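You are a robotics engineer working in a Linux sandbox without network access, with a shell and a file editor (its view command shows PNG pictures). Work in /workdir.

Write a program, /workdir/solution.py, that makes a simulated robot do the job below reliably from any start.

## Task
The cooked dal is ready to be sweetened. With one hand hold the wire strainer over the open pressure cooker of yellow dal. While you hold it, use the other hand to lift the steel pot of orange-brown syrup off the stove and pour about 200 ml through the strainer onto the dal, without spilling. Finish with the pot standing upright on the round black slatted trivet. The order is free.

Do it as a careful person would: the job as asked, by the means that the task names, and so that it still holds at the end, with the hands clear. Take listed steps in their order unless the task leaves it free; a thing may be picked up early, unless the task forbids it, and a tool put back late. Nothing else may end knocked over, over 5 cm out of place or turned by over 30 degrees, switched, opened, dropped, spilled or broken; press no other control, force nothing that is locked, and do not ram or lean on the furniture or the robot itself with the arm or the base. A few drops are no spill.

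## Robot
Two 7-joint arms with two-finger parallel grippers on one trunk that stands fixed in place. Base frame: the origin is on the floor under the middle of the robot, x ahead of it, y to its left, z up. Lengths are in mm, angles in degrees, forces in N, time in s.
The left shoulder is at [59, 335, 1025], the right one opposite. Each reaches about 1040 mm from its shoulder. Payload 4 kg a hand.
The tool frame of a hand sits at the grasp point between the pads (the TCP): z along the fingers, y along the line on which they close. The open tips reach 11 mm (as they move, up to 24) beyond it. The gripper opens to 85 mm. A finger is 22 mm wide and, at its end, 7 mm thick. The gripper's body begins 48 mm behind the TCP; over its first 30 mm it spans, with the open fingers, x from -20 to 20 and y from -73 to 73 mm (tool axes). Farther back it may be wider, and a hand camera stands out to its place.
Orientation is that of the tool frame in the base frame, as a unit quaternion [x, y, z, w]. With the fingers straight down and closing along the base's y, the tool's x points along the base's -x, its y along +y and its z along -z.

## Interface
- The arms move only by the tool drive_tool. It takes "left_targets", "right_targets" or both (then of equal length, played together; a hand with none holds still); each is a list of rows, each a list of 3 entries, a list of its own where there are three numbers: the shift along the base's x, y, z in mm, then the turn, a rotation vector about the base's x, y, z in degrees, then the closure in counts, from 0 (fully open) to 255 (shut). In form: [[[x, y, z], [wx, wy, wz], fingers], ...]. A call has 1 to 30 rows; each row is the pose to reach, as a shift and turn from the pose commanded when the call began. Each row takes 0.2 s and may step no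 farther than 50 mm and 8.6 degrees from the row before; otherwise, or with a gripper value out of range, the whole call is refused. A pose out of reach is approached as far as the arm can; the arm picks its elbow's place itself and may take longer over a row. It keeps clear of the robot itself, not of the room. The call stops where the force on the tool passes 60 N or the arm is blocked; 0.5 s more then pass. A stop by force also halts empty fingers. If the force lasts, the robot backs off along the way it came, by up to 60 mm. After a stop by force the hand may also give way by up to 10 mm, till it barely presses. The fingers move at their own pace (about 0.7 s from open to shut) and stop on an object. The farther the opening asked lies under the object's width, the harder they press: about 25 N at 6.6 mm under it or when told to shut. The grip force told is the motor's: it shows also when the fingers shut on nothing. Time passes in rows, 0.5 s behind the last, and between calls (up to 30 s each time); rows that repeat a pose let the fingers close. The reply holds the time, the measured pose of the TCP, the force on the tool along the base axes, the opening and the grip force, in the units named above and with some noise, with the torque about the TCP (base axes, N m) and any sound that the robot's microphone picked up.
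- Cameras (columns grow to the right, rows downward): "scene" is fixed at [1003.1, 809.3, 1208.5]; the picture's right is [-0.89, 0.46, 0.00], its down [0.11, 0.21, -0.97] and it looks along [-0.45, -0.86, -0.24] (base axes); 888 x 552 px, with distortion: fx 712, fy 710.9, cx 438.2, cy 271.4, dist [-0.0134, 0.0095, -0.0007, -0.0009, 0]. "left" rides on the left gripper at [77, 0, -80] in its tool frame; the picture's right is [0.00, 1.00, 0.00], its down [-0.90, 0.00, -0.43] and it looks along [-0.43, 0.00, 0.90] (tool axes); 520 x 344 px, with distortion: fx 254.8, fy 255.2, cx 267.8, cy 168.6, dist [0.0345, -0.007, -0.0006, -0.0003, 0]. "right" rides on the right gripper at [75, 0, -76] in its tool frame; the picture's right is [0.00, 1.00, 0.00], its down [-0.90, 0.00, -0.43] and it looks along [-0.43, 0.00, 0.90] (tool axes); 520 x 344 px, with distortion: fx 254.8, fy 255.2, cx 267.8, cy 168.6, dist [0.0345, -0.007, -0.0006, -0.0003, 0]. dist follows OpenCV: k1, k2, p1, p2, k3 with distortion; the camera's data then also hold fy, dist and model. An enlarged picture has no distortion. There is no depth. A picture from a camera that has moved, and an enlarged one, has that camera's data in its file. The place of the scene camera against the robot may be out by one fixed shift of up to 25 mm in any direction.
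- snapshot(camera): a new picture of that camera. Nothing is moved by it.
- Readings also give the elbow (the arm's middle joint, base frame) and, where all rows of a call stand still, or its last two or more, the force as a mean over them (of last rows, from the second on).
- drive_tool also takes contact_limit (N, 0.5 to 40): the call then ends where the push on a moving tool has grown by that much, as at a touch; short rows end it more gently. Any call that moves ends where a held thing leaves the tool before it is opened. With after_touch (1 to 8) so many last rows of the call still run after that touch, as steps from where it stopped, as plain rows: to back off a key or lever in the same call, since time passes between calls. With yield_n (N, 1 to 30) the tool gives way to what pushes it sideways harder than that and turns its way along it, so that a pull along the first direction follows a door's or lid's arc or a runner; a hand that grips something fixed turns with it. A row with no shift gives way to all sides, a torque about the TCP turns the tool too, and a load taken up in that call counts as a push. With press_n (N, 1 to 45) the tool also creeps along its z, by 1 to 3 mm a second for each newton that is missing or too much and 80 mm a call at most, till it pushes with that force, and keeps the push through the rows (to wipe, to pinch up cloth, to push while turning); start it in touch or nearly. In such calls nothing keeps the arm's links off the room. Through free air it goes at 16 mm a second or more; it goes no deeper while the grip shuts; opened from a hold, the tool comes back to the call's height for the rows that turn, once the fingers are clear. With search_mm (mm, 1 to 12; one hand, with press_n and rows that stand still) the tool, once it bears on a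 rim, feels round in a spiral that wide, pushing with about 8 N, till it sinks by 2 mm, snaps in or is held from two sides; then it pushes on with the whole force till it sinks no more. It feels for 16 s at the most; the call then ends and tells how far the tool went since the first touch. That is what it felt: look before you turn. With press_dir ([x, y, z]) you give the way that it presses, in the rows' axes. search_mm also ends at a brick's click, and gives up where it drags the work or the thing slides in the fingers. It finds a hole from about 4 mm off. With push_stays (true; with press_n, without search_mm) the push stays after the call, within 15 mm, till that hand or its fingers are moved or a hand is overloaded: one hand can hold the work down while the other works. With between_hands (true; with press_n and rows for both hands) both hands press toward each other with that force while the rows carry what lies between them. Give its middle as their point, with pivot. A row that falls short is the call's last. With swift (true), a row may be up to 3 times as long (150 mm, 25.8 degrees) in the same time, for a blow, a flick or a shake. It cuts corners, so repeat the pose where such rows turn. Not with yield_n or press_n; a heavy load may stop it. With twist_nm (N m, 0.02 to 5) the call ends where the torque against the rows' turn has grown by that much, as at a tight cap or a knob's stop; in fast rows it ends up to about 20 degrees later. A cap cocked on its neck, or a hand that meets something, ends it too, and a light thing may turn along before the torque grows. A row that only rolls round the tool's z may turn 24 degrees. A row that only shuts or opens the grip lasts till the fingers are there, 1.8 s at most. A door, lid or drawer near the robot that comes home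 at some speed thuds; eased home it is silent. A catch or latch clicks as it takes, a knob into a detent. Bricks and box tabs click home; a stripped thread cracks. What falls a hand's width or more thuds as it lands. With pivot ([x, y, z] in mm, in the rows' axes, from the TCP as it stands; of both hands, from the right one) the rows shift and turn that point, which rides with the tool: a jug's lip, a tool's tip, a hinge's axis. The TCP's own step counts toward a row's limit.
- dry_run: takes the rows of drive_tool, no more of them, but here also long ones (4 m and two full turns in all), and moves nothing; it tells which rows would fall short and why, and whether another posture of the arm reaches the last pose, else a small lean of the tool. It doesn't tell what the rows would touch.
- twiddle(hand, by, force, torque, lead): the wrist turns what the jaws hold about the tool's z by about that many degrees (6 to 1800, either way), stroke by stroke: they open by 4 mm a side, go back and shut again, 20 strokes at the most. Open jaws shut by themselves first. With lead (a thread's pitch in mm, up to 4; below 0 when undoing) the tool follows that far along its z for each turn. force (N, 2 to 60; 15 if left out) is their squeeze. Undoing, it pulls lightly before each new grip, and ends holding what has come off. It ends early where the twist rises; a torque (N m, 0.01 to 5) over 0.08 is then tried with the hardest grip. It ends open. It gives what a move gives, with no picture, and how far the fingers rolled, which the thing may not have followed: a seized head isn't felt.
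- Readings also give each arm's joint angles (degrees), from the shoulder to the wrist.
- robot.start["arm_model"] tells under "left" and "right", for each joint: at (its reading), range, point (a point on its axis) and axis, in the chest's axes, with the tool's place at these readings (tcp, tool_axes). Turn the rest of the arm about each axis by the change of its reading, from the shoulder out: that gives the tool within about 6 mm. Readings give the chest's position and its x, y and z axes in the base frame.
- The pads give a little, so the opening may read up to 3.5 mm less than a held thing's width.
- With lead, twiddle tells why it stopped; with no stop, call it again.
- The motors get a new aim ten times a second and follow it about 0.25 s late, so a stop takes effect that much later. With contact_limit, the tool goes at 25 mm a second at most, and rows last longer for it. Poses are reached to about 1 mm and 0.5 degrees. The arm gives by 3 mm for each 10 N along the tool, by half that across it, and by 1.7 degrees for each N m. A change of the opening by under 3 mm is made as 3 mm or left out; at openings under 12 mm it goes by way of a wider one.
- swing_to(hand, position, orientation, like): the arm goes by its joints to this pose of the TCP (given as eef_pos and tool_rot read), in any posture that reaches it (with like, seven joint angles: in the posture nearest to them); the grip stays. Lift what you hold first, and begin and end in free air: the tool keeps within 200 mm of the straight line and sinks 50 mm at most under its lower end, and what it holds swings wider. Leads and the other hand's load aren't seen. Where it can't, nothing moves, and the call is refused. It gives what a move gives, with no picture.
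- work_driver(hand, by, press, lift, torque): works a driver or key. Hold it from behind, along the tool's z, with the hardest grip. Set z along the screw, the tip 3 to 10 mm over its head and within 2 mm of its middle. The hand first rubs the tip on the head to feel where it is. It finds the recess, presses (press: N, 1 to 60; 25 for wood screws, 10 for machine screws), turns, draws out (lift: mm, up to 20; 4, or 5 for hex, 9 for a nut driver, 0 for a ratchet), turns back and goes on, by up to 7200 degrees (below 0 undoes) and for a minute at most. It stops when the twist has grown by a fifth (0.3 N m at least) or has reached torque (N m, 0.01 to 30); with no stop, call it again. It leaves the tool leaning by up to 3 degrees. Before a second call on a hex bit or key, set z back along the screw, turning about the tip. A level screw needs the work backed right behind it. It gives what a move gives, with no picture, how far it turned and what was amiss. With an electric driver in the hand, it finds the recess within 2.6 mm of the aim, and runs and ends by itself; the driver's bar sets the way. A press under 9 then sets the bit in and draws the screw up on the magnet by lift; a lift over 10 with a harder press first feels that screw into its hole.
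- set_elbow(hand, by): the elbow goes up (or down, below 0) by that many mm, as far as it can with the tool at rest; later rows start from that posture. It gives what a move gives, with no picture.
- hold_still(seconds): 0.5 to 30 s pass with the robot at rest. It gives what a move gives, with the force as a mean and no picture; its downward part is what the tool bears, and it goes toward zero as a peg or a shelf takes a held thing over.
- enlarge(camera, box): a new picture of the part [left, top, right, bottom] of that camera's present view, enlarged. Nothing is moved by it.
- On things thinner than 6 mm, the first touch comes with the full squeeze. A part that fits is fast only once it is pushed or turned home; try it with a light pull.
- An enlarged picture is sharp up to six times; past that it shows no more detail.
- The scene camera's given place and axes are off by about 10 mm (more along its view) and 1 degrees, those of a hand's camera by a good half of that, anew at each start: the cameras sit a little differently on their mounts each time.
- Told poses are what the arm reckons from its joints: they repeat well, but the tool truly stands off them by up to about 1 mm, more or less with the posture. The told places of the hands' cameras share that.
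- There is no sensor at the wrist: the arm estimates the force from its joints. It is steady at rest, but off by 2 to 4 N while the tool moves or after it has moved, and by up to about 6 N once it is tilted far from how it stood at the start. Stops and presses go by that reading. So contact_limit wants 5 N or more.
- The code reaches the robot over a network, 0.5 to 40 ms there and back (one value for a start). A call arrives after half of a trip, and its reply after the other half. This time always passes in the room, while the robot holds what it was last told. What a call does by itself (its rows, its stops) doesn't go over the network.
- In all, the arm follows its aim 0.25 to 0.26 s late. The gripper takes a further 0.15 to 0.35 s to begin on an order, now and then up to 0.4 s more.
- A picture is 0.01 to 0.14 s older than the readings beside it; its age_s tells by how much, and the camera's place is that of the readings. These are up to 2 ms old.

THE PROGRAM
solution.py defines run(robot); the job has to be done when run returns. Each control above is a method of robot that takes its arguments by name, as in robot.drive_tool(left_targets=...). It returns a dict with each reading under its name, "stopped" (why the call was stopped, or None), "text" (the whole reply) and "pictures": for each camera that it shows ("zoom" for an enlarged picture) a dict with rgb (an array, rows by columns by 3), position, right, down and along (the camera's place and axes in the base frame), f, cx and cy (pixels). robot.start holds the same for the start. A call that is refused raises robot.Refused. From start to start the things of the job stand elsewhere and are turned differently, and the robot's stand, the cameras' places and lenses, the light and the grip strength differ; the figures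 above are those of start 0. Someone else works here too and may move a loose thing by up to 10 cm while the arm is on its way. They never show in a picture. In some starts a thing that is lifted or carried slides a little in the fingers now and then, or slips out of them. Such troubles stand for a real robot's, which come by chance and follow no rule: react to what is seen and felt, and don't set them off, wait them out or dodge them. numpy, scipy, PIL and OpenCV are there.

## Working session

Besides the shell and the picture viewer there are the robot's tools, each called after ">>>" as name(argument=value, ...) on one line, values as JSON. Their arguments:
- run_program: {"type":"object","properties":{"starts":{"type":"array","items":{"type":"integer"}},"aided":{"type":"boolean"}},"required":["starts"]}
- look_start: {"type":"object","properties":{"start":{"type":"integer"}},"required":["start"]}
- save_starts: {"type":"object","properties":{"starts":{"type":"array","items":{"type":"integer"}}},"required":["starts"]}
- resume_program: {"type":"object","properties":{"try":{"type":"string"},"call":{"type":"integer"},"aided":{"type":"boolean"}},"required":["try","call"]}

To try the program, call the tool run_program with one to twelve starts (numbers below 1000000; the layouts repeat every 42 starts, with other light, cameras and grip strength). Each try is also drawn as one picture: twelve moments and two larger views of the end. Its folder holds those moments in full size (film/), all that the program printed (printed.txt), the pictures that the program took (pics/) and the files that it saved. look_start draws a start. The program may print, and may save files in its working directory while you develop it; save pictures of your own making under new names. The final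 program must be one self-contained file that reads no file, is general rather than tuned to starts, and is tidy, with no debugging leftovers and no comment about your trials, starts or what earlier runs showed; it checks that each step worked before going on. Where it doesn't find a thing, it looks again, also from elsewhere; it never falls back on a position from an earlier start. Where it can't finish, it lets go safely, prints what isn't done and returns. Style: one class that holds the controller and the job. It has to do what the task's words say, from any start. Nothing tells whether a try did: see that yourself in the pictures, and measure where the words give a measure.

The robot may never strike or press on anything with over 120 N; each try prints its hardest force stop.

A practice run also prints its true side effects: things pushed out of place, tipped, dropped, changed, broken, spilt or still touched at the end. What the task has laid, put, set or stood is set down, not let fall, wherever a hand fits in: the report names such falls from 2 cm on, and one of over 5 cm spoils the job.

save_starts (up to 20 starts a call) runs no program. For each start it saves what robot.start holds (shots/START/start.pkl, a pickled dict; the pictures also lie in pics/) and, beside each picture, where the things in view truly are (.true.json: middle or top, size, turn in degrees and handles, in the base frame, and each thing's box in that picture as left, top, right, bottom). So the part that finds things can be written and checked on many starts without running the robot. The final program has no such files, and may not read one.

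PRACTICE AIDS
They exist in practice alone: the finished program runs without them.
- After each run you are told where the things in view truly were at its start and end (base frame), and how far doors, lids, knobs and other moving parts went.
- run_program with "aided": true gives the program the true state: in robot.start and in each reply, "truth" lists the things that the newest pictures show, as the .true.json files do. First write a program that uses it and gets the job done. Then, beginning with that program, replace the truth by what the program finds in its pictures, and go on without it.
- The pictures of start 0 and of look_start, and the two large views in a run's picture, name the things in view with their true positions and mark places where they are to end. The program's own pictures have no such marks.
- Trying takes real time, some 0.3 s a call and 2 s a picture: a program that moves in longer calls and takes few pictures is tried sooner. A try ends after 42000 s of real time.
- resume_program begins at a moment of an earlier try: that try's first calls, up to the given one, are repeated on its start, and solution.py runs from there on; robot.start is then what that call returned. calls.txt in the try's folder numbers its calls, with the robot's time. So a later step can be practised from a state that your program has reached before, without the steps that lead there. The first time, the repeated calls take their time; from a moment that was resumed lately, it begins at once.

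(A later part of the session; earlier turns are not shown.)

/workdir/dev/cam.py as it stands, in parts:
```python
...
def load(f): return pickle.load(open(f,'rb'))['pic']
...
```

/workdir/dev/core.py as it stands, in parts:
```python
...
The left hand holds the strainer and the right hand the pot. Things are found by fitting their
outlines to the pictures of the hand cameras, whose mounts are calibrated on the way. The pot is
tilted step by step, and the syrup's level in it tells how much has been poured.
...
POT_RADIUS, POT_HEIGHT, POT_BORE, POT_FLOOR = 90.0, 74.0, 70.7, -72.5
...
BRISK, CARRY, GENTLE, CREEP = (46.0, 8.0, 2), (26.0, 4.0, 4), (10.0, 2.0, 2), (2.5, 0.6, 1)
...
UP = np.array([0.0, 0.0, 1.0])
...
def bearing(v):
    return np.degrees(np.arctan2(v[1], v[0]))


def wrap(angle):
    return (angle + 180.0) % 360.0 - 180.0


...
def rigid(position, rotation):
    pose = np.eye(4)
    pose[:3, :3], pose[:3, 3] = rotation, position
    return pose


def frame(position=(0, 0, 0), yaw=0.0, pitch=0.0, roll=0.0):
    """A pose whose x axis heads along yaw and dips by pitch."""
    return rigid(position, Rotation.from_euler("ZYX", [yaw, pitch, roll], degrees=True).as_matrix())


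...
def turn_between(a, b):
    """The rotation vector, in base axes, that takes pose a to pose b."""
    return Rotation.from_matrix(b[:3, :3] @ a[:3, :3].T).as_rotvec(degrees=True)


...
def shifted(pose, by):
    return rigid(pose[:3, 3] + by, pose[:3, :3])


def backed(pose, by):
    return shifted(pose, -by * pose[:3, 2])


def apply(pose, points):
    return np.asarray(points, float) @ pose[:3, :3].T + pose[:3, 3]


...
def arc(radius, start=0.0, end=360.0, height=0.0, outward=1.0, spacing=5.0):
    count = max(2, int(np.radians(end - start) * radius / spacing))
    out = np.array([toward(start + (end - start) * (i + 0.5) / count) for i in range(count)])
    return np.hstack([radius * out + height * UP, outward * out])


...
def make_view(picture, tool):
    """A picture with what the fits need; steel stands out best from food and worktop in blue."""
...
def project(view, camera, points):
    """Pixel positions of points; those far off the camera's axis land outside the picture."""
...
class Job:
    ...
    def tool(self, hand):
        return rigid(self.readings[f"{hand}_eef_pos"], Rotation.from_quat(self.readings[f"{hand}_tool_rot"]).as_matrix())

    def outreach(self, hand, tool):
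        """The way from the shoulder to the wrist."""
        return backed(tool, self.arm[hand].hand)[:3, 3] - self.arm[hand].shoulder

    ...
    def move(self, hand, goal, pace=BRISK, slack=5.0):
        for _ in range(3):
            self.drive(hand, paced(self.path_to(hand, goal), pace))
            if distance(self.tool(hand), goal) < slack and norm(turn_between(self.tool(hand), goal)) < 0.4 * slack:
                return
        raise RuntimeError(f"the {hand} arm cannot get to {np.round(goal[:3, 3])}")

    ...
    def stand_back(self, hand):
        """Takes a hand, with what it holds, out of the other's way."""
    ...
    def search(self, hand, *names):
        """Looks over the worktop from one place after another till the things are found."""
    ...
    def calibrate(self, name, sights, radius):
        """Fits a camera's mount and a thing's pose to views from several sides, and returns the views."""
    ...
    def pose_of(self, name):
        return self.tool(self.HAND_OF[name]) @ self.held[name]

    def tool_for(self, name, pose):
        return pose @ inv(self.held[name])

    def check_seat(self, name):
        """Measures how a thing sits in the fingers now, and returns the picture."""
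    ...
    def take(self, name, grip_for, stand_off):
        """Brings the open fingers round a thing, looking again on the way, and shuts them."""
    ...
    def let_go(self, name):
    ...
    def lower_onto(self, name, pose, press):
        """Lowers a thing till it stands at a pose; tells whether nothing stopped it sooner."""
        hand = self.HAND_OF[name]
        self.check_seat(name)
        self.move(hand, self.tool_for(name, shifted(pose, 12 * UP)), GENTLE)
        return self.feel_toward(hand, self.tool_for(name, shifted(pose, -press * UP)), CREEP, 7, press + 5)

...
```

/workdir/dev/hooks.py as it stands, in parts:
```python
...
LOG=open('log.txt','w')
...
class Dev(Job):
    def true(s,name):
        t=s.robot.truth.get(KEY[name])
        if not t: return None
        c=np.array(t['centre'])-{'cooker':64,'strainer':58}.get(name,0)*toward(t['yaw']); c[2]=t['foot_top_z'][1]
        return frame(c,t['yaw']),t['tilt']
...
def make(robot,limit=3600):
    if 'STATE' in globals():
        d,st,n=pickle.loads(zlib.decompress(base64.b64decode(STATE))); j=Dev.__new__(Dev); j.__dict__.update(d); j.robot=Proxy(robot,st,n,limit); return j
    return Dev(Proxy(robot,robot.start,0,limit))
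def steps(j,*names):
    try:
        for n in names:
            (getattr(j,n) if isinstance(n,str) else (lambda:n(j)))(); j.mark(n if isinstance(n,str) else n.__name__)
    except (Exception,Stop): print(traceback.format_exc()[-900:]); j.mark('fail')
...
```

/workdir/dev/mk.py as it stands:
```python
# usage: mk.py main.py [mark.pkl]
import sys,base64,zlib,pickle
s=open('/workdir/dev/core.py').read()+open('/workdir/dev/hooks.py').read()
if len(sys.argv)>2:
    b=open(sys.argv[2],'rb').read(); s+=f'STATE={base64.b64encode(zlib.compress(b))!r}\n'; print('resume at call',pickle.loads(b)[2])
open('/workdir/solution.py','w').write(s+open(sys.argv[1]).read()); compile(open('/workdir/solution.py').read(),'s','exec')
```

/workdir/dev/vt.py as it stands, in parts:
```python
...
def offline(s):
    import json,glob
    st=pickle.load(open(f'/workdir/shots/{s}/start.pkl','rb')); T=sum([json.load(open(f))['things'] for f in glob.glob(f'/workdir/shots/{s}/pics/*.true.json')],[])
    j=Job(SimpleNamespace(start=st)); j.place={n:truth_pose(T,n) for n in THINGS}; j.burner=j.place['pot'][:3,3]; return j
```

```bash
cd /workdir && cat > dev/g2.py <<'E'
exec(open('/workdir/dev/vt.py').read())
import glob,sys
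for run in sys.argv[1:]:
    print(run); first=None
    for f in sorted(glob.glob(f'/workdir/runs/{run}/v*_r_*.pkl')):
        e=pickle.load(open(f,'rb'))
        t=[t for t in e['truth'] if t['name']=='steel pot'][0] if any(t['name']=='steel pot' for t in e['truth']) else None
        if t is None or not ('check_seat' in f or 'take' in f): continue
        P=frame(t['centre'],t['yaw']); H=inv(e['tool'])@P
        print('  ',f.split('/')[-1][:16],'centre in tool',H[:3,3],'yaw rel',round(wrap(t['yaw']-bearing(e['tool'][:3,1])),1),'tilt',t['tilt'],'w',e['width'], t['centre'],t['yaw'])
E
python3 dev/g2.py 014_start20 014_start2 014_start3 014_start6 | cut -c1-200; cat dev/vt.py; cat runs/014_start20/printed.txt | head; ls runs/014_start20 | head -80 | tr '\n' ' '
```

```text
014_start20
   v043_r_take.pkl centre in tool [-34.8 -57.4 107.8] yaw rel 27.5 tilt 0 w 55.2 [869.0, -50.0, 982.0] -90.0
   v046_r_take.pkl centre in tool [-34.6 -56.4  44.2] yaw rel 27.7 tilt 0 w 55.2 [869.0, -50.0, 982.0] -90.0
   v049_r_check_sea centre in tool [-35.4 -57.9  43.1] yaw rel 28.6 tilt 0 w 15.2 [855.0, -53.0, 1013.0] -89.0
   v055_r_check_sea centre in tool [-36.5 -54.8  50.2] yaw rel 28.7 tilt 3 w 15.2 [592.0, -581.0, 1005.0] -51.0
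   v058_r_check_sea centre in tool [-36.7 -55.2  50. ] yaw rel 29.0 tilt 0 w 15.2 [570.0, -465.0, 995.0] -49.0
   v077_r_check_sea centre in tool [-37.  -54.8  50.8] yaw rel 28.8 tilt 0 w 15.2 [591.0, -582.0, 1010.0] -49.0
   v081_r_check_sea centre in tool [-37.4 -54.8  50.1] yaw rel 28.7 tilt 1 w 15.2 [534.0, -62.0, 898.0] -79.0
014_start2
   v043_r_take.pkl centre in tool [-33.3 -57.6 109.1] yaw rel 24.3 tilt 0 w 55.2 [869.0, 0.0, 982.0] -90.0
   v046_r_take.pkl centre in tool [-34.6 -57.8  43.9] yaw rel 24.1 tilt 0 w 55.2 [869.0, 0.0, 982.0] -90.0
   v049_r_check_sea centre in tool [-34.3 -56.6  44.9] yaw rel 24.2 tilt 0 w 16.4 [856.0, -6.0, 1012.0] -90.0
   v057_r_check_sea centre in tool [-42.3 -48.7  55.6] yaw rel 23.0 tilt 8 w 16.4 [552.0, -372.0, 997.0] -67.0
   v060_r_check_sea centre in tool [-42.1 -48.7  55.9] yaw rel 19.4 tilt 6 w 16.4 [555.0, -254.0, 980.0] -69.0
   v080_r_check_sea centre in tool [-42.1 -49.   55.4] yaw rel 19.6 tilt 1 w 16.4 [552.0, -369.0, 1008.0] -65.0
014_start3
   v043_r_take.pkl centre in tool [-33.3 -55.8 109.8] yaw rel 26.0 tilt 0 w 55.1 [819.0, -50.0, 982.0] -90.0
   v046_r_take.pkl centre in tool [-34.6 -56.4  46.2] yaw rel 26.3 tilt 0 w 55.1 [819.0, -50.0, 982.0] -90.0
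   v049_r_check_sea centre in tool [-34.6 -55.8  46.2] yaw rel 26.0 tilt 0 w 16.0 [806.0, -55.0, 1012.0] -90.0
   v055_r_check_sea centre in tool [-34.9 -55.2  49.4] yaw rel 26.5 tilt 1 w 15.6 [468.0, -608.0, 1007.0] -64.0
   v058_r_check_sea centre in tool [-35.2 -54.5  48.9] yaw rel 27.1 tilt 1 w 15.6 [465.0, -491.0, 997.0] -63.0
   v089_r_check_sea centre in tool [-36.2 -51.8  55.5] yaw rel 27.4 tilt 3 w 15.2 [468.0, -609.0, 1003.0] -63.0
014_start6
   v043_r_take.pkl centre in tool [-35.7 -56.9 110.2] yaw rel 21.4 tilt 0 w 55.2 [869.0, 50.0, 982.0] -90.0
   v046_r_take.pkl centre in tool [-35.2 -56.   47.6] yaw rel 21.1 tilt 0 w 55.2 [869.0, 50.0, 982.0] -90.0
   v049_r_check_sea centre in tool [-35.3 -54.1  50.2] yaw rel 20.1 tilt 3 w 16.7 [857.0, 43.0, 1009.0] -91.0
   v058_r_check_sea centre in tool [-35.  -54.6  50.8] yaw rel 20.7 tilt 1 w 16.7 [590.0, -316.0, 1012.0] -58.0
   v061_r_check_sea centre in tool [-34.7 -54.   50.1] yaw rel 20.9 tilt 0 w 16.7 [568.0, -200.0, 996.0] -58.0
   v080_r_check_sea centre in tool [-34.7 -54.5  50.7] yaw rel 20.7 tilt 1 w 16.7 [589.0, -317.0, 1010.0] -58.0
   v090_r_take.pkl centre in tool [-36.4 -58.  109.3] yaw rel -6.8 tilt 7 w 54.8 [496.0, 227.0, 845.0] -90.0
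   v098_r_take.pkl centre in tool [-39.5 -50.1 115.8] yaw rel -6.9 tilt 7 w 54.8 [496.0, 227.0, 845.0] -90.0
   v106_r_take.pkl centre in tool [-38.8 -53.  115.5] yaw rel -6.7 tilt 7 w 54.8 [496.0, 227.0, 845.0] -90.0
   v114_r_take.pkl centre in tool [-37.6 -53.2 114.8] yaw rel -6.7 tilt 7 w 54.8 [496.0, 227.0, 845.0] -90.0
   v122_r_take.pkl centre in tool [-39.7 -53.8 114.9] yaw rel -6.8 tilt 7 w 54.8 [496.0, 227.0, 845.0] -90.0
   v130_r_take.pkl centre in tool [-39.6 -52.1 115.1] yaw rel -6.7 tilt 7 w 54.8 [496.0, 227.0, 845.0] -90.0
   v138_r_take.pkl centre in tool [-38.5 -51.3 116.1] yaw rel -7.2 tilt 7 w 54.8 [496.0, 227.0, 845.0] -90.0
import pickle,time
exec(open('/workdir/dev/core.py').read())
np.set_printoptions(precision=1,suppress=True,linewidth=200)
def truth_pose(T,name):
    key={'pot':'steel pot','cooker':'pressure cooker','strainer':'wire strainer','trivet':'trivet'}[name]
    t=[t for t in T if t['name']==key]
    if not t: return None
    t=t[0]; c=np.array(t['centre'])-{'cooker':64,'strainer':58}.get(name,0)*toward(t['yaw']); c[2]=t['foot_top_z'][1]
    return frame(c,t['yaw'])
def nominal(e):
    c=e['pic']; return np.linalg.inv(e['tool'])@rigid(c['position'],np.column_stack([c['right'],c['down'],c['along']]))
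def logs(s):
    L=pickle.load(open(f'/workdir/runs/010_start{s}/log.pkl','rb')); T=sum([e['truth'] for e in L],[])
    return {e['hand'][0]+e['tag']:e for e in L},T
SS=(0,3,8,12,21,31,33,35)
def offline(s):
    import json,glob
    st=pickle.load(open(f'/workdir/shots/{s}/start.pkl','rb')); T=sum([json.load(open(f))['things'] for f in glob.glob(f'/workdir/shots/{s}/pics/*.true.json')],[])
    j=Job(SimpleNamespace(start=st)); j.place={n:truth_pose(T,n) for n in THINGS}; j.burner=j.place['pot'][:3,3]; return j
calls.txt film film.png log.txt mark_029_survey.pkl mark_039_take_strainer.pkl mark_049_take_pot.pkl mark_056_line_up.pkl mark_073_return_strainer.pkl mark_089_set_pot_down.pkl mark_run.pkl pics printed.txt solution.py trace.txt v003_r_search.pkl v005_r_search.pkl v007_r_calibrate.pkl v009_r_calibrate.pkl v011_r_calibrate.pkl v013_r_calibrate.pkl v015_r_find.pkl v018_l_search.pkl v020_l_calibrate.pkl v022_l_calibrate.pkl v024_l_calibrate.pkl v026_l_calibrate.pkl v029_l_find.pkl v033_l_take.pkl v036_l_take.pkl v039_l_check_seat.pkl v043_r_take.pkl v046_r_take.pkl v049_r_check_seat.pkl v053_l_check_seat.pkl v055_r_check_seat.pkl v057_l_check_seat.pkl v058_r_check_seat.pkl v060_l_dry.pkl v063_l_check_seat.pkl v067_l_check_seat.pkl v076_l_watch_trivet.pkl v077_r_check_seat.pkl v080_l_set_pot_down.pkl v081_r_check_seat.pkl v084_l_set_pot_down.pkl v089_l_set_pot_down.pkl 
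```

```bash
cd /workdir && for r in 007_start0 008_start4 008_start5 009_start5; do echo == $r; head -c 2500 runs/$r/printed.txt; done; cat dev/e4.py | head -70
```

```text
== 007_start0
shut t 19.4 stop None [498.8, 176.5, 852.7] F [-1.6, 0.3, 1.6] T [-0.07, -0.08, -0.19] w 30.4 g 24.7 q [67.4, 55.5, 67.7, 93.7, -33.4, 64.8, -80.5]
STOP clock: 22.0
left_eef_pos: [498.5, 176.4, 993.3]
left_tool_rot: [0.726, 0.665, 0.129, -0.115]
left_force: [-1.5, -2.1, -0.1]
left_wrist_torque: [0.35, -0.17, -0.01]
left_gripper_width: 7.5
left_grasp_force: 1.6
left_joint angles: [69.3, 45.3, 75.1, 82.5, -23.7, 81.7, -82.5]
left_elbow: [176.0, 50.0, 1317.1]
right_eef_pos: [352.2, -131.7, 1210.5]
right_tool_rot: [0.0, 1.0, -0.001, 0.0]
right_force: [-0.5, -0.9, -0.6]
right_wrist_torque: [0.08, -0.02, -0.03]
right_gripper_width: 85.3
right_grasp_force: 0.0
right_joint angles: [30.7, 6.7, -3.9, 69.1, 0.5, 104.3, 145.5]
right_elbow: [105.0, -310.2, 1443.0]
left joints allow a turn about the tool's z of: [300.0, -120.0]
chest position: [-0.1, -0.1, 1024.8]
chest axes: [[1.0, 0.0, 0.0], [0.0, 1.0, 0.0], [0.0, 0.0, 1.0]]
stopped in row 11 (left hand): the held thing left the tool; the commanded pose is now the measured one
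    [('wire strainer', [472.0, 170.0, 815.0], -110.0, 12, [761.0, 870.0])]
hold t 30.1 stop None [515.8, -99.8, 945.5] F [-2.0, -0.3, -0.1] T [0.04, -0.22, -0.06] w 0.0 g 20.5 q [52.3, 35.6, 21.0, 80.9, -26.1, 49.1, 37.5]
    [('wire strainer', [471.0, 170.0, 813.0], -111.0, 14, [754.0, 873.0])]
shut t 53.1 stop None [846.0, 17.1, 1013.7] F [-3.4, -2.9, 3.6] T [0.09, 0.47, 0.02] w 15.1 g 24.8 q [25.9, 63.0, 16.9, 17.2, -17.3, 66.2, -86.6]
lift t 55.4 stop None [844.5, 16.5, 1022.0] F [-0.8, -1.0, -3.8] T [-0.13, 0.61, -0.26] w 14.0 g 24.9 q [27.5, 57.4, 16.4, 30.1, -17.3, 56.1, -84.5]
    [('steel pot', [918.0, 51.0, 984.0], -88.0, 2, [943.0, 1024.0])]
    [('steel pot', [851.0, 25.0, 996.0], -84.0, 19, [925.0, 1068.0])]
over t 68.7 stop None [487.8, -383.3, 1061.6] F [1.3, 1.0, 2.8] T [0.11, -0.02, -0.21] w 6.0 g 24.4 q [-30.1, 12.3, 2.5, 100.8, -39.2, 69.8, 12.3]
    [('steel pot', [519.0, -331.0, 976.0], -52.0, 32, [884.0, 1067.0])]
tilt20 t 77.7 stop None [492.7, -376.6, 1070.0] F [-0.1, -2.0, 3.8] T [0.52, -0.3, 0.02] w 9.6 g 24.6 q [-15.8, 12.7, 1.5, 89.7, -16.2, 73.0, -13.6]
 t 77.7 stop None [515.7, -99.8, 945.5] F [-0.1, -1.5, -0.9] T [0.22, 0.01, 0.03] w 0.0 g 20.3 q [53.0, 35.7, 22.1, 80.9, -27.0, 49.4, 38.1]
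tilt22 t 83.1 stop None [493.9, -375.2, 1071.9] F [0.5, 0.7, 0.3] T [0.35, -0.26, 0.08] w 9.6 g 24.9 q [-14.4, 13.4, 1.4, 88.0, -14.2, 74.5, -15.7]
 t 83.1 stop None [515.8, -99.7, 945.5] F [-0.1, -1.5, -0.8] T [0.23, 0.03, 0.03]== 008_start4
strainer 73 90 w 0.0 0.0 g 19.9 [452.0, 248.0, 814.0] 14
STOP stopped in row 1 (left hand): the held thing left the tool; the commanded pose is now the measured one
STOP stopped in row 3 (left hand): the held thing left the tool; the commanded pose is now the measured one
strainer 80 75 w 0.0 0.0 g 20.7 [472.0, 257.0, 814.0] 14
strainer 110 90 w 0.0 0.0 g 14.6 [482.0, 259.0, 814.0] 14
strainer 150 90 w 0.0 0.0 g 21.1 [484.0, 260.0, 814.0] 14
strainer 175 90 w 0.0 0.0 g 21.8 [484.0, 260.0, 814.0] 14
pot 55 34 w 14.8 12.9 g 25.3 dz 25.2 J4 55.7 [(982.0, 0), (1007.0, 0), (990.0, 9)]
pot 60 39 w 15.5 15.5 g 25.5 dz 25.3 J4 49.6 [(984.0, 2), (1010.0, 3), (1010.0, 3)]
pot 64 44 w 14.8 15.2 g 26.2 dz 25.1 J4 39.1 [(984.0, 3), (1011.0, 3), (1011.0, 3)]
pot 68 48 w 14.8 14.8 g 25.0 dz 11.4 J4 28.2 [(984.0, 2), (996.0, 2), (999.0, 2)]
pot 72 53 w 13.3 13.3 g 23.4 dz -0.5 J4 1.5 [(983.0, 1), (982.0, 0), (982.0, 0)]
pot 72 57 w 13.7 13.7 g 21.9 dz 0.3 J4 2.1 [(983.0, 2), (983.0, 1), (983.0, 0)]
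== 008_start5
strainer 73 90 w 13.7 13.7 g 21.9 [460.0, 32.0, 849.0] 0
strainer 80 75 w 13.7 13.7 g 21.9 [460.0, 32.0, 850.0] 0
strainer 110 90 w 13.7 14.0 g 22.0 [460.0, 9.0, 838.0] 2
strainer 150 90 w 29.9 29.9 g 21.5 [459.0, 12.0, 836.0] 8
strainer 175 90 w 29.9 29.9 g 21.5 [459.0, 16.0, 848.0] 0
pot 55 34 w 14.8 13.3 g 21.6 dz 25.0 J4 53.7 [(982.0, 0), (989.0, 9), (989.0, 9)]
pot 60 39 w 15.5 14.4 g 21.8 dz 23.2 J4 41.4 [(982.0, 0), (988.0, 8), (988.0, 8)]
pot 64 44 w 15.1 15.1 g 22.1 dz 29.6 J4 28.2 [(982.0, 0), (1012.0, 1), (1008.0, 1)]
pot 68 48 w 14.4 14.4 g 19.7 dz 0.7 J4 2.1 [(982.0, 0), (983.0, 1), (983.0, 1)]
pot 72 53 w 13.7 13.7 g 20.2 dz 5.9 J4 3.8 [(982.0, 0), (983.0, 1), (983.0, 1)]
pot 72 57 w 13.3 13.7 g 18.5 dz 1.0 J4 12.7 [(984.0, 2), (982.0, 0), (982.0, 0)]
== 009_start5
pot 62 32 41 w 15.5 15.5 g 21.7 dz 24.8 J4 57.8 [869.0, -50.0] [([869.0, -50.0, 982.0], -90.0, 0), ([870.0, -50.0, 982.0], -89.0, 0), ([870.0, -49.0, 1007.0], -89.0, 0), ([870.0, -49.0, 1007.0], -89.0, 0)]
pot 65 35 45 w 15.5 15.5 g 21.1 dz 25.1 J4 56.9 [870.0, -49.0] [([870.0, -49.0, 982.0], -89.0, 0), ([869.0, -51.0, 983.0], -91.0, 1), ([870.0, -52.0, 1009.0], -91.0, 1), ([870.0, -52.0, 1008.0], -91.0, 1)]
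pot 68 35 49 w 15.1 14.8 g 22.1 dz 22.7 J4 53.5 [871.0, -51.0] [([871.0, -51.0, 982.0], -91.0, 0), ([869.0, -55.0, 982.0], -94.0, 0), ([870.0, -56.0, 1003.0], -94.0, 1), ([870.0, -55.0, 1003.0], -93.0, 2)]
pot 72 35 54 w 16.9 14.4 g 20.9 dz 24.8 J4 50.3 [871.0, -55.0] [([871.0, -55.0, 982.0], -94.0, 0), ([868.0, -58.0, 982.0], -97.0, 0), ([866.0, -62.0, 1001.0], -100.0, 3), ([866.0, -62.0, 998.0], -99.0, 3)]
pot 65 45 45 w 17.3 15.5 g 21.4 dz 25.2 J4 69.7 [867.0, -62.0] [([867.0, -62.0, 982.0], -99.0, 0), ([865.0, -65.0, 982.0], -103.0, 0), ([864.0, -67.0, 1003.0], -105.0, 3), ([867.0, -64.0, 1000.0], -102.0, 4)]
pot 70 45 52 w 20.2 15.5 g 22.3 dz 25.5 J4 67.0 [867.0, -67.0] [([867.0, -67.0, 982.0], -102.0, 0), ([862.0, -71.0, 982.0], -107.0, 0), ([862.0, -73.0, 996.0], -111.0, 6), ([862.0, -73.0, 992.0], -110.0, 6)]
def run(robot):
    d = Dev(robot)
    d.move('left',[400,230,1150],tool_rot(0,90,True),grip=255,hold=3); print('left grip',d.last['left_grasp_force'],d.last['left_gripper_width'])
    d.move('right',[420,-200,1200],grip=255,hold=3); print('right grip',d.last['right_grasp_force'])
    d.move('left',grip=0,hold=3); d.move('right',grip=0,hold=3)
    r=robot.snapshot(camera='left'); T={t['name']:t for t in r['truth']}
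    s=T['wire strainer']['centre']; t=T['trivet']['centre']
    d.move('left',[s[0]+10,s[1],1000]); d.say('left'); d.snap('left','str')
    d.snap('left','strz',[110,20,420,225])
    d.move('left',[t[0],t[1],980]); d.say('left'); d.snap('left','tri'); d.snap('left','triz',[150,40,390,200])
```

```bash
cd /workdir && python3 - <<'E'
import json,glob
for s in (3,10,12,14,15,24,32,37,20,2,5,4,7,8,9,11):
    T=sum([json.load(open(f))['things'] for f in glob.glob(f'shots/{s}/pics/*.true.json')],[])
    t=[t for t in T if t['name']=='steel pot'][0]
    print(s,t['centre'],end=' | ')
print(t)
E
cat > dev/r5.py <<'E'
def pot_grip2(steep, lean, depth):
    slant = frame(pitch=steep)
    inward, across, along = slant[:3, 0], slant[:3, 2], np.array([0.0, -1.0, 0.0])
    cos, sin = np.cos(np.radians(lean)), np.sin(np.radians(lean))
    z, x = cos * inward + sin * along, cos * along - sin * inward
    width = 18.5 * across[0] - 4.0 * across[2] + 1.5
    tip = np.array([-POT_RADIUS, 0.0, -1.0]) + depth * inward + ((37.5*sin-22*cos)/2+5*lean/35) * along
    return rigid(tip - 24.0 * z + 11.0 * x + across * width / 2, np.column_stack([x, np.cross(z, x), z]))
VAR={3:(66,0,44),10:(68,0,48),12:(68,15,48),14:(67,25,47),15:(64,35,42.5),24:(66,35,46),32:(64,0,41),37:(68,0,48)}
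def edge(H):
    P=apply(H,arc(90,spacing=.2,height=-1)[:,:3]); P=P[norm(P,axis=1)<60]; return P[np.argmin(np.abs(P[:,0]))]
def exp(s):
    import json
    T=s.robot.truth; key=int(round(s.robot.start['left_eef_pos'][0]*10))
    var=KEYS[key]; print('variant',var)
    s.stand_back('left'); s.search('right','cooker','pot')
    s.calibrate('pot',[(-25, 48, 290, 60, -12), (25, 45, 290, 60, 12), (0, 58, 280, -10, 0), (-10, 45, 290, -80, 0)],125)
    s.burner=s.place['pot'][:3,3].copy(); home=frame(s.burner)
    def grip_for():
        centre=s.place['pot'][:3,3]; grip=pot_grip2(*var)
        heading=bearing(centre-s.arm['right'].shoulder)-bearing(-backed(grip,s.arm['right'].hand)[:3,3])
        return frame(centre,heading)@grip,grip
    n=0
    for rnd in range(3):
        s.take('pot',grip_for,65); nominal=s.held['pot']
        def note(tag):
            s.check_seat('pot'); H=s.held['pot']; t=s.robot.truth['steel pot']
            LOG.write(f"   ## {tag} edge {edge(H)} turn {turn_between(nominal,H)} truecentre {apply(inv(s.tool('right')),t['centre'])} yawrel {wrap(t['yaw']-bearing(s.tool('right')[:3,1])):.1f} tilt {t['tilt']} w {s.readings['right_gripper_width']}\n"); LOG.flush()
        def side(tag):
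            c=s.robot.start['pictures']['scene']; v=make_view(c,None); cam=rigid(c['position'],np.column_stack([c['right'],c['down'],c['along']]))
            u=project(v,cam,s.tool('right')[:3,3]); r=s.robot.enlarge(camera='scene',box=[int(u[0]-70),int(u[1]-50),int(u[0]+70),int(u[1]+40)])
            cv2.imwrite(f'side_{rnd}_{tag}.png',np.asarray(r['pictures']['zoom']['rgb'])[...,::-1])
        note('shut'); base=s.tool('right')
        s.move('right',shifted(base,25*UP),(5,1,2),12); note('lift'); side('lift')
        first=edge(s.held['pot'])[2]
        for leg in range(16):
            s.move('right',shifted(base,(-60,-200,40) if leg%2==0 else (0,0,28)),CARRY,12); n+=1; note(f'leg{n}')
            if edge(s.held['pot'])[2]>(-14.5 if var[1]>30 and var[2]<44 else -11): break
        side('end')
        s.move('right',s.tool_for('pot',frame(s.burner+20*UP,bearing(s.pose_of('pot')[:3,0]))),CARRY,12)
        s.lower_onto('pot',frame(s.burner,bearing(s.pose_of('pot')[:3,0])),5); s.let_go('pot')
        if n>=24: break
def run(robot):
    j=make(robot,1800); steps(j,exp)
E
python3 - <<'E'
import pickle
VAR={3:(66,0,44),10:(68,0,48),12:(68,15,48),14:(67,25,47),15:(64,35,42.5),24:(66,35,46),32:(64,0,41),37:(68,0,48)}
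K={int(round(pickle.load(open(f'/workdir/shots/{s}/start.pkl','rb'))['left_eef_pos'][0]*10)):v for s,v in VAR.items()}
print(K,len(K))
s=open('/workdir/dev/r5.py').read().replace("var=KEYS[key]","var=KEYS[min(KEYS,key=lambda k:abs(k-key))]")
open('/workdir/dev/r5.py','w').write(f'KEYS={K}\n'+s)
E
python3 dev/mk.py dev/r5.py
```

```text
3 [819.0, -50.0, 982.0] | 10 [819.0, 50.0, 982.0] | 12 [819.0, 50.0, 982.0] | 14 [819.0, 50.0, 982.0] | 15 [819.0, 50.0, 982.0] | 24 [819.0, 50.0, 982.0] | 32 [819.0, 0.0, 982.0] | 37 [819.0, -50.0, 982.0] | 20 [869.0, -50.0, 982.0] | 2 [869.0, 0.0, 982.0] | 5 [869.0, -50.0, 982.0] | 4 [869.0, -50.0, 982.0] | 7 [869.0, 50.0, 982.0] | 8 [919.0, -50.0, 982.0] | 9 [869.0, 0.0, 982.0] | 11 [869.0, 0.0, 982.0] | {'name': 'steel pot', 'centre': [869.0, 0.0, 982.0], 'size': [180.0, 180.0, 74.0], 'yaw': -90.0, 'tilt': 0, 'foot_top_z': [945.0, 1019.0], 'box': [135, 195, 272, 267]}
{4378: (66, 0, 44), 3915: (68, 0, 48), 4136: (68, 15, 48), 3923: (67, 25, 47), 3406: (64, 35, 42.5), 4171: (66, 35, 46), 4122: (64, 0, 41), 4175: (68, 0, 48)} 8
```

```bash
cd /workdir && cat > dev/g3.py <<'E'
exec(open('/workdir/dev/vt.py').read())
src=open('/workdir/dev/r5.py').read(); exec(src[src.index('def pot_grip2'):src.index('def edge')])
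j=offline(3); a=j.arm['right']; print(a)
for x,y in ((819,-50),(819,0),(819,50),(869,-50),(869,0),(869,50),(919,-50),(919,0),(919,50)):
    o=[]
    for var in ((64,0,41),(66,0,44),(68,0,48),(68,15,48),(67,25,47),(66,35,46),(64,35,42.5)):
        centre=np.array([x,y,1019.]); grip=pot_grip2(*var)
        heading=bearing(centre-a.shoulder)-bearing(-backed(grip,a.hand)[:3,3])
        o.append(round(norm(j.outreach('right',shifted(frame(centre,heading)@grip,28*UP)))))
    print(x,y,o)
E
python3 dev/g3.py
```

```text
namespace(shoulder=array([  57.2, -334.5, 1024.9]), upper=np.float64(420.76005038501455), fore=np.float64(314.3922708973616), hand=np.float64(309.5009854588512), sense=np.float64(1.0))
819 -50 [667, 678, 688, 673, 645, 612, 606]
819 0 [684, 695, 705, 690, 662, 629, 623]
819 50 [704, 714, 724, 709, 682, 649, 643]
869 -50 [710, 721, 731, 716, 688, 655, 649]
869 0 [726, 737, 747, 732, 704, 672, 666]
869 50 [745, 756, 766, 751, 723, 691, 685]
919 -50 [754, 764, 774, 759, 732, 700, 693]
919 0 [769, 780, 790, 775, 748, 716, 709]
919 50 [787, 798, 808, 793, 766, 734, 727]
```

```bash
cd /workdir && sed -i '1s/3915: (68, 0, 48)/3915: (66, 15, 45)/' dev/r5.py && head -1 dev/r5.py && python3 dev/mk.py dev/r5.py
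```

```text
KEYS={4378: (66, 0, 44), 3915: (66, 15, 45), 4136: (68, 15, 48), 3923: (67, 25, 47), 3406: (64, 35, 42.5), 4171: (66, 35, 46), 4122: (64, 0, 41), 4175: (68, 0, 48)}
```

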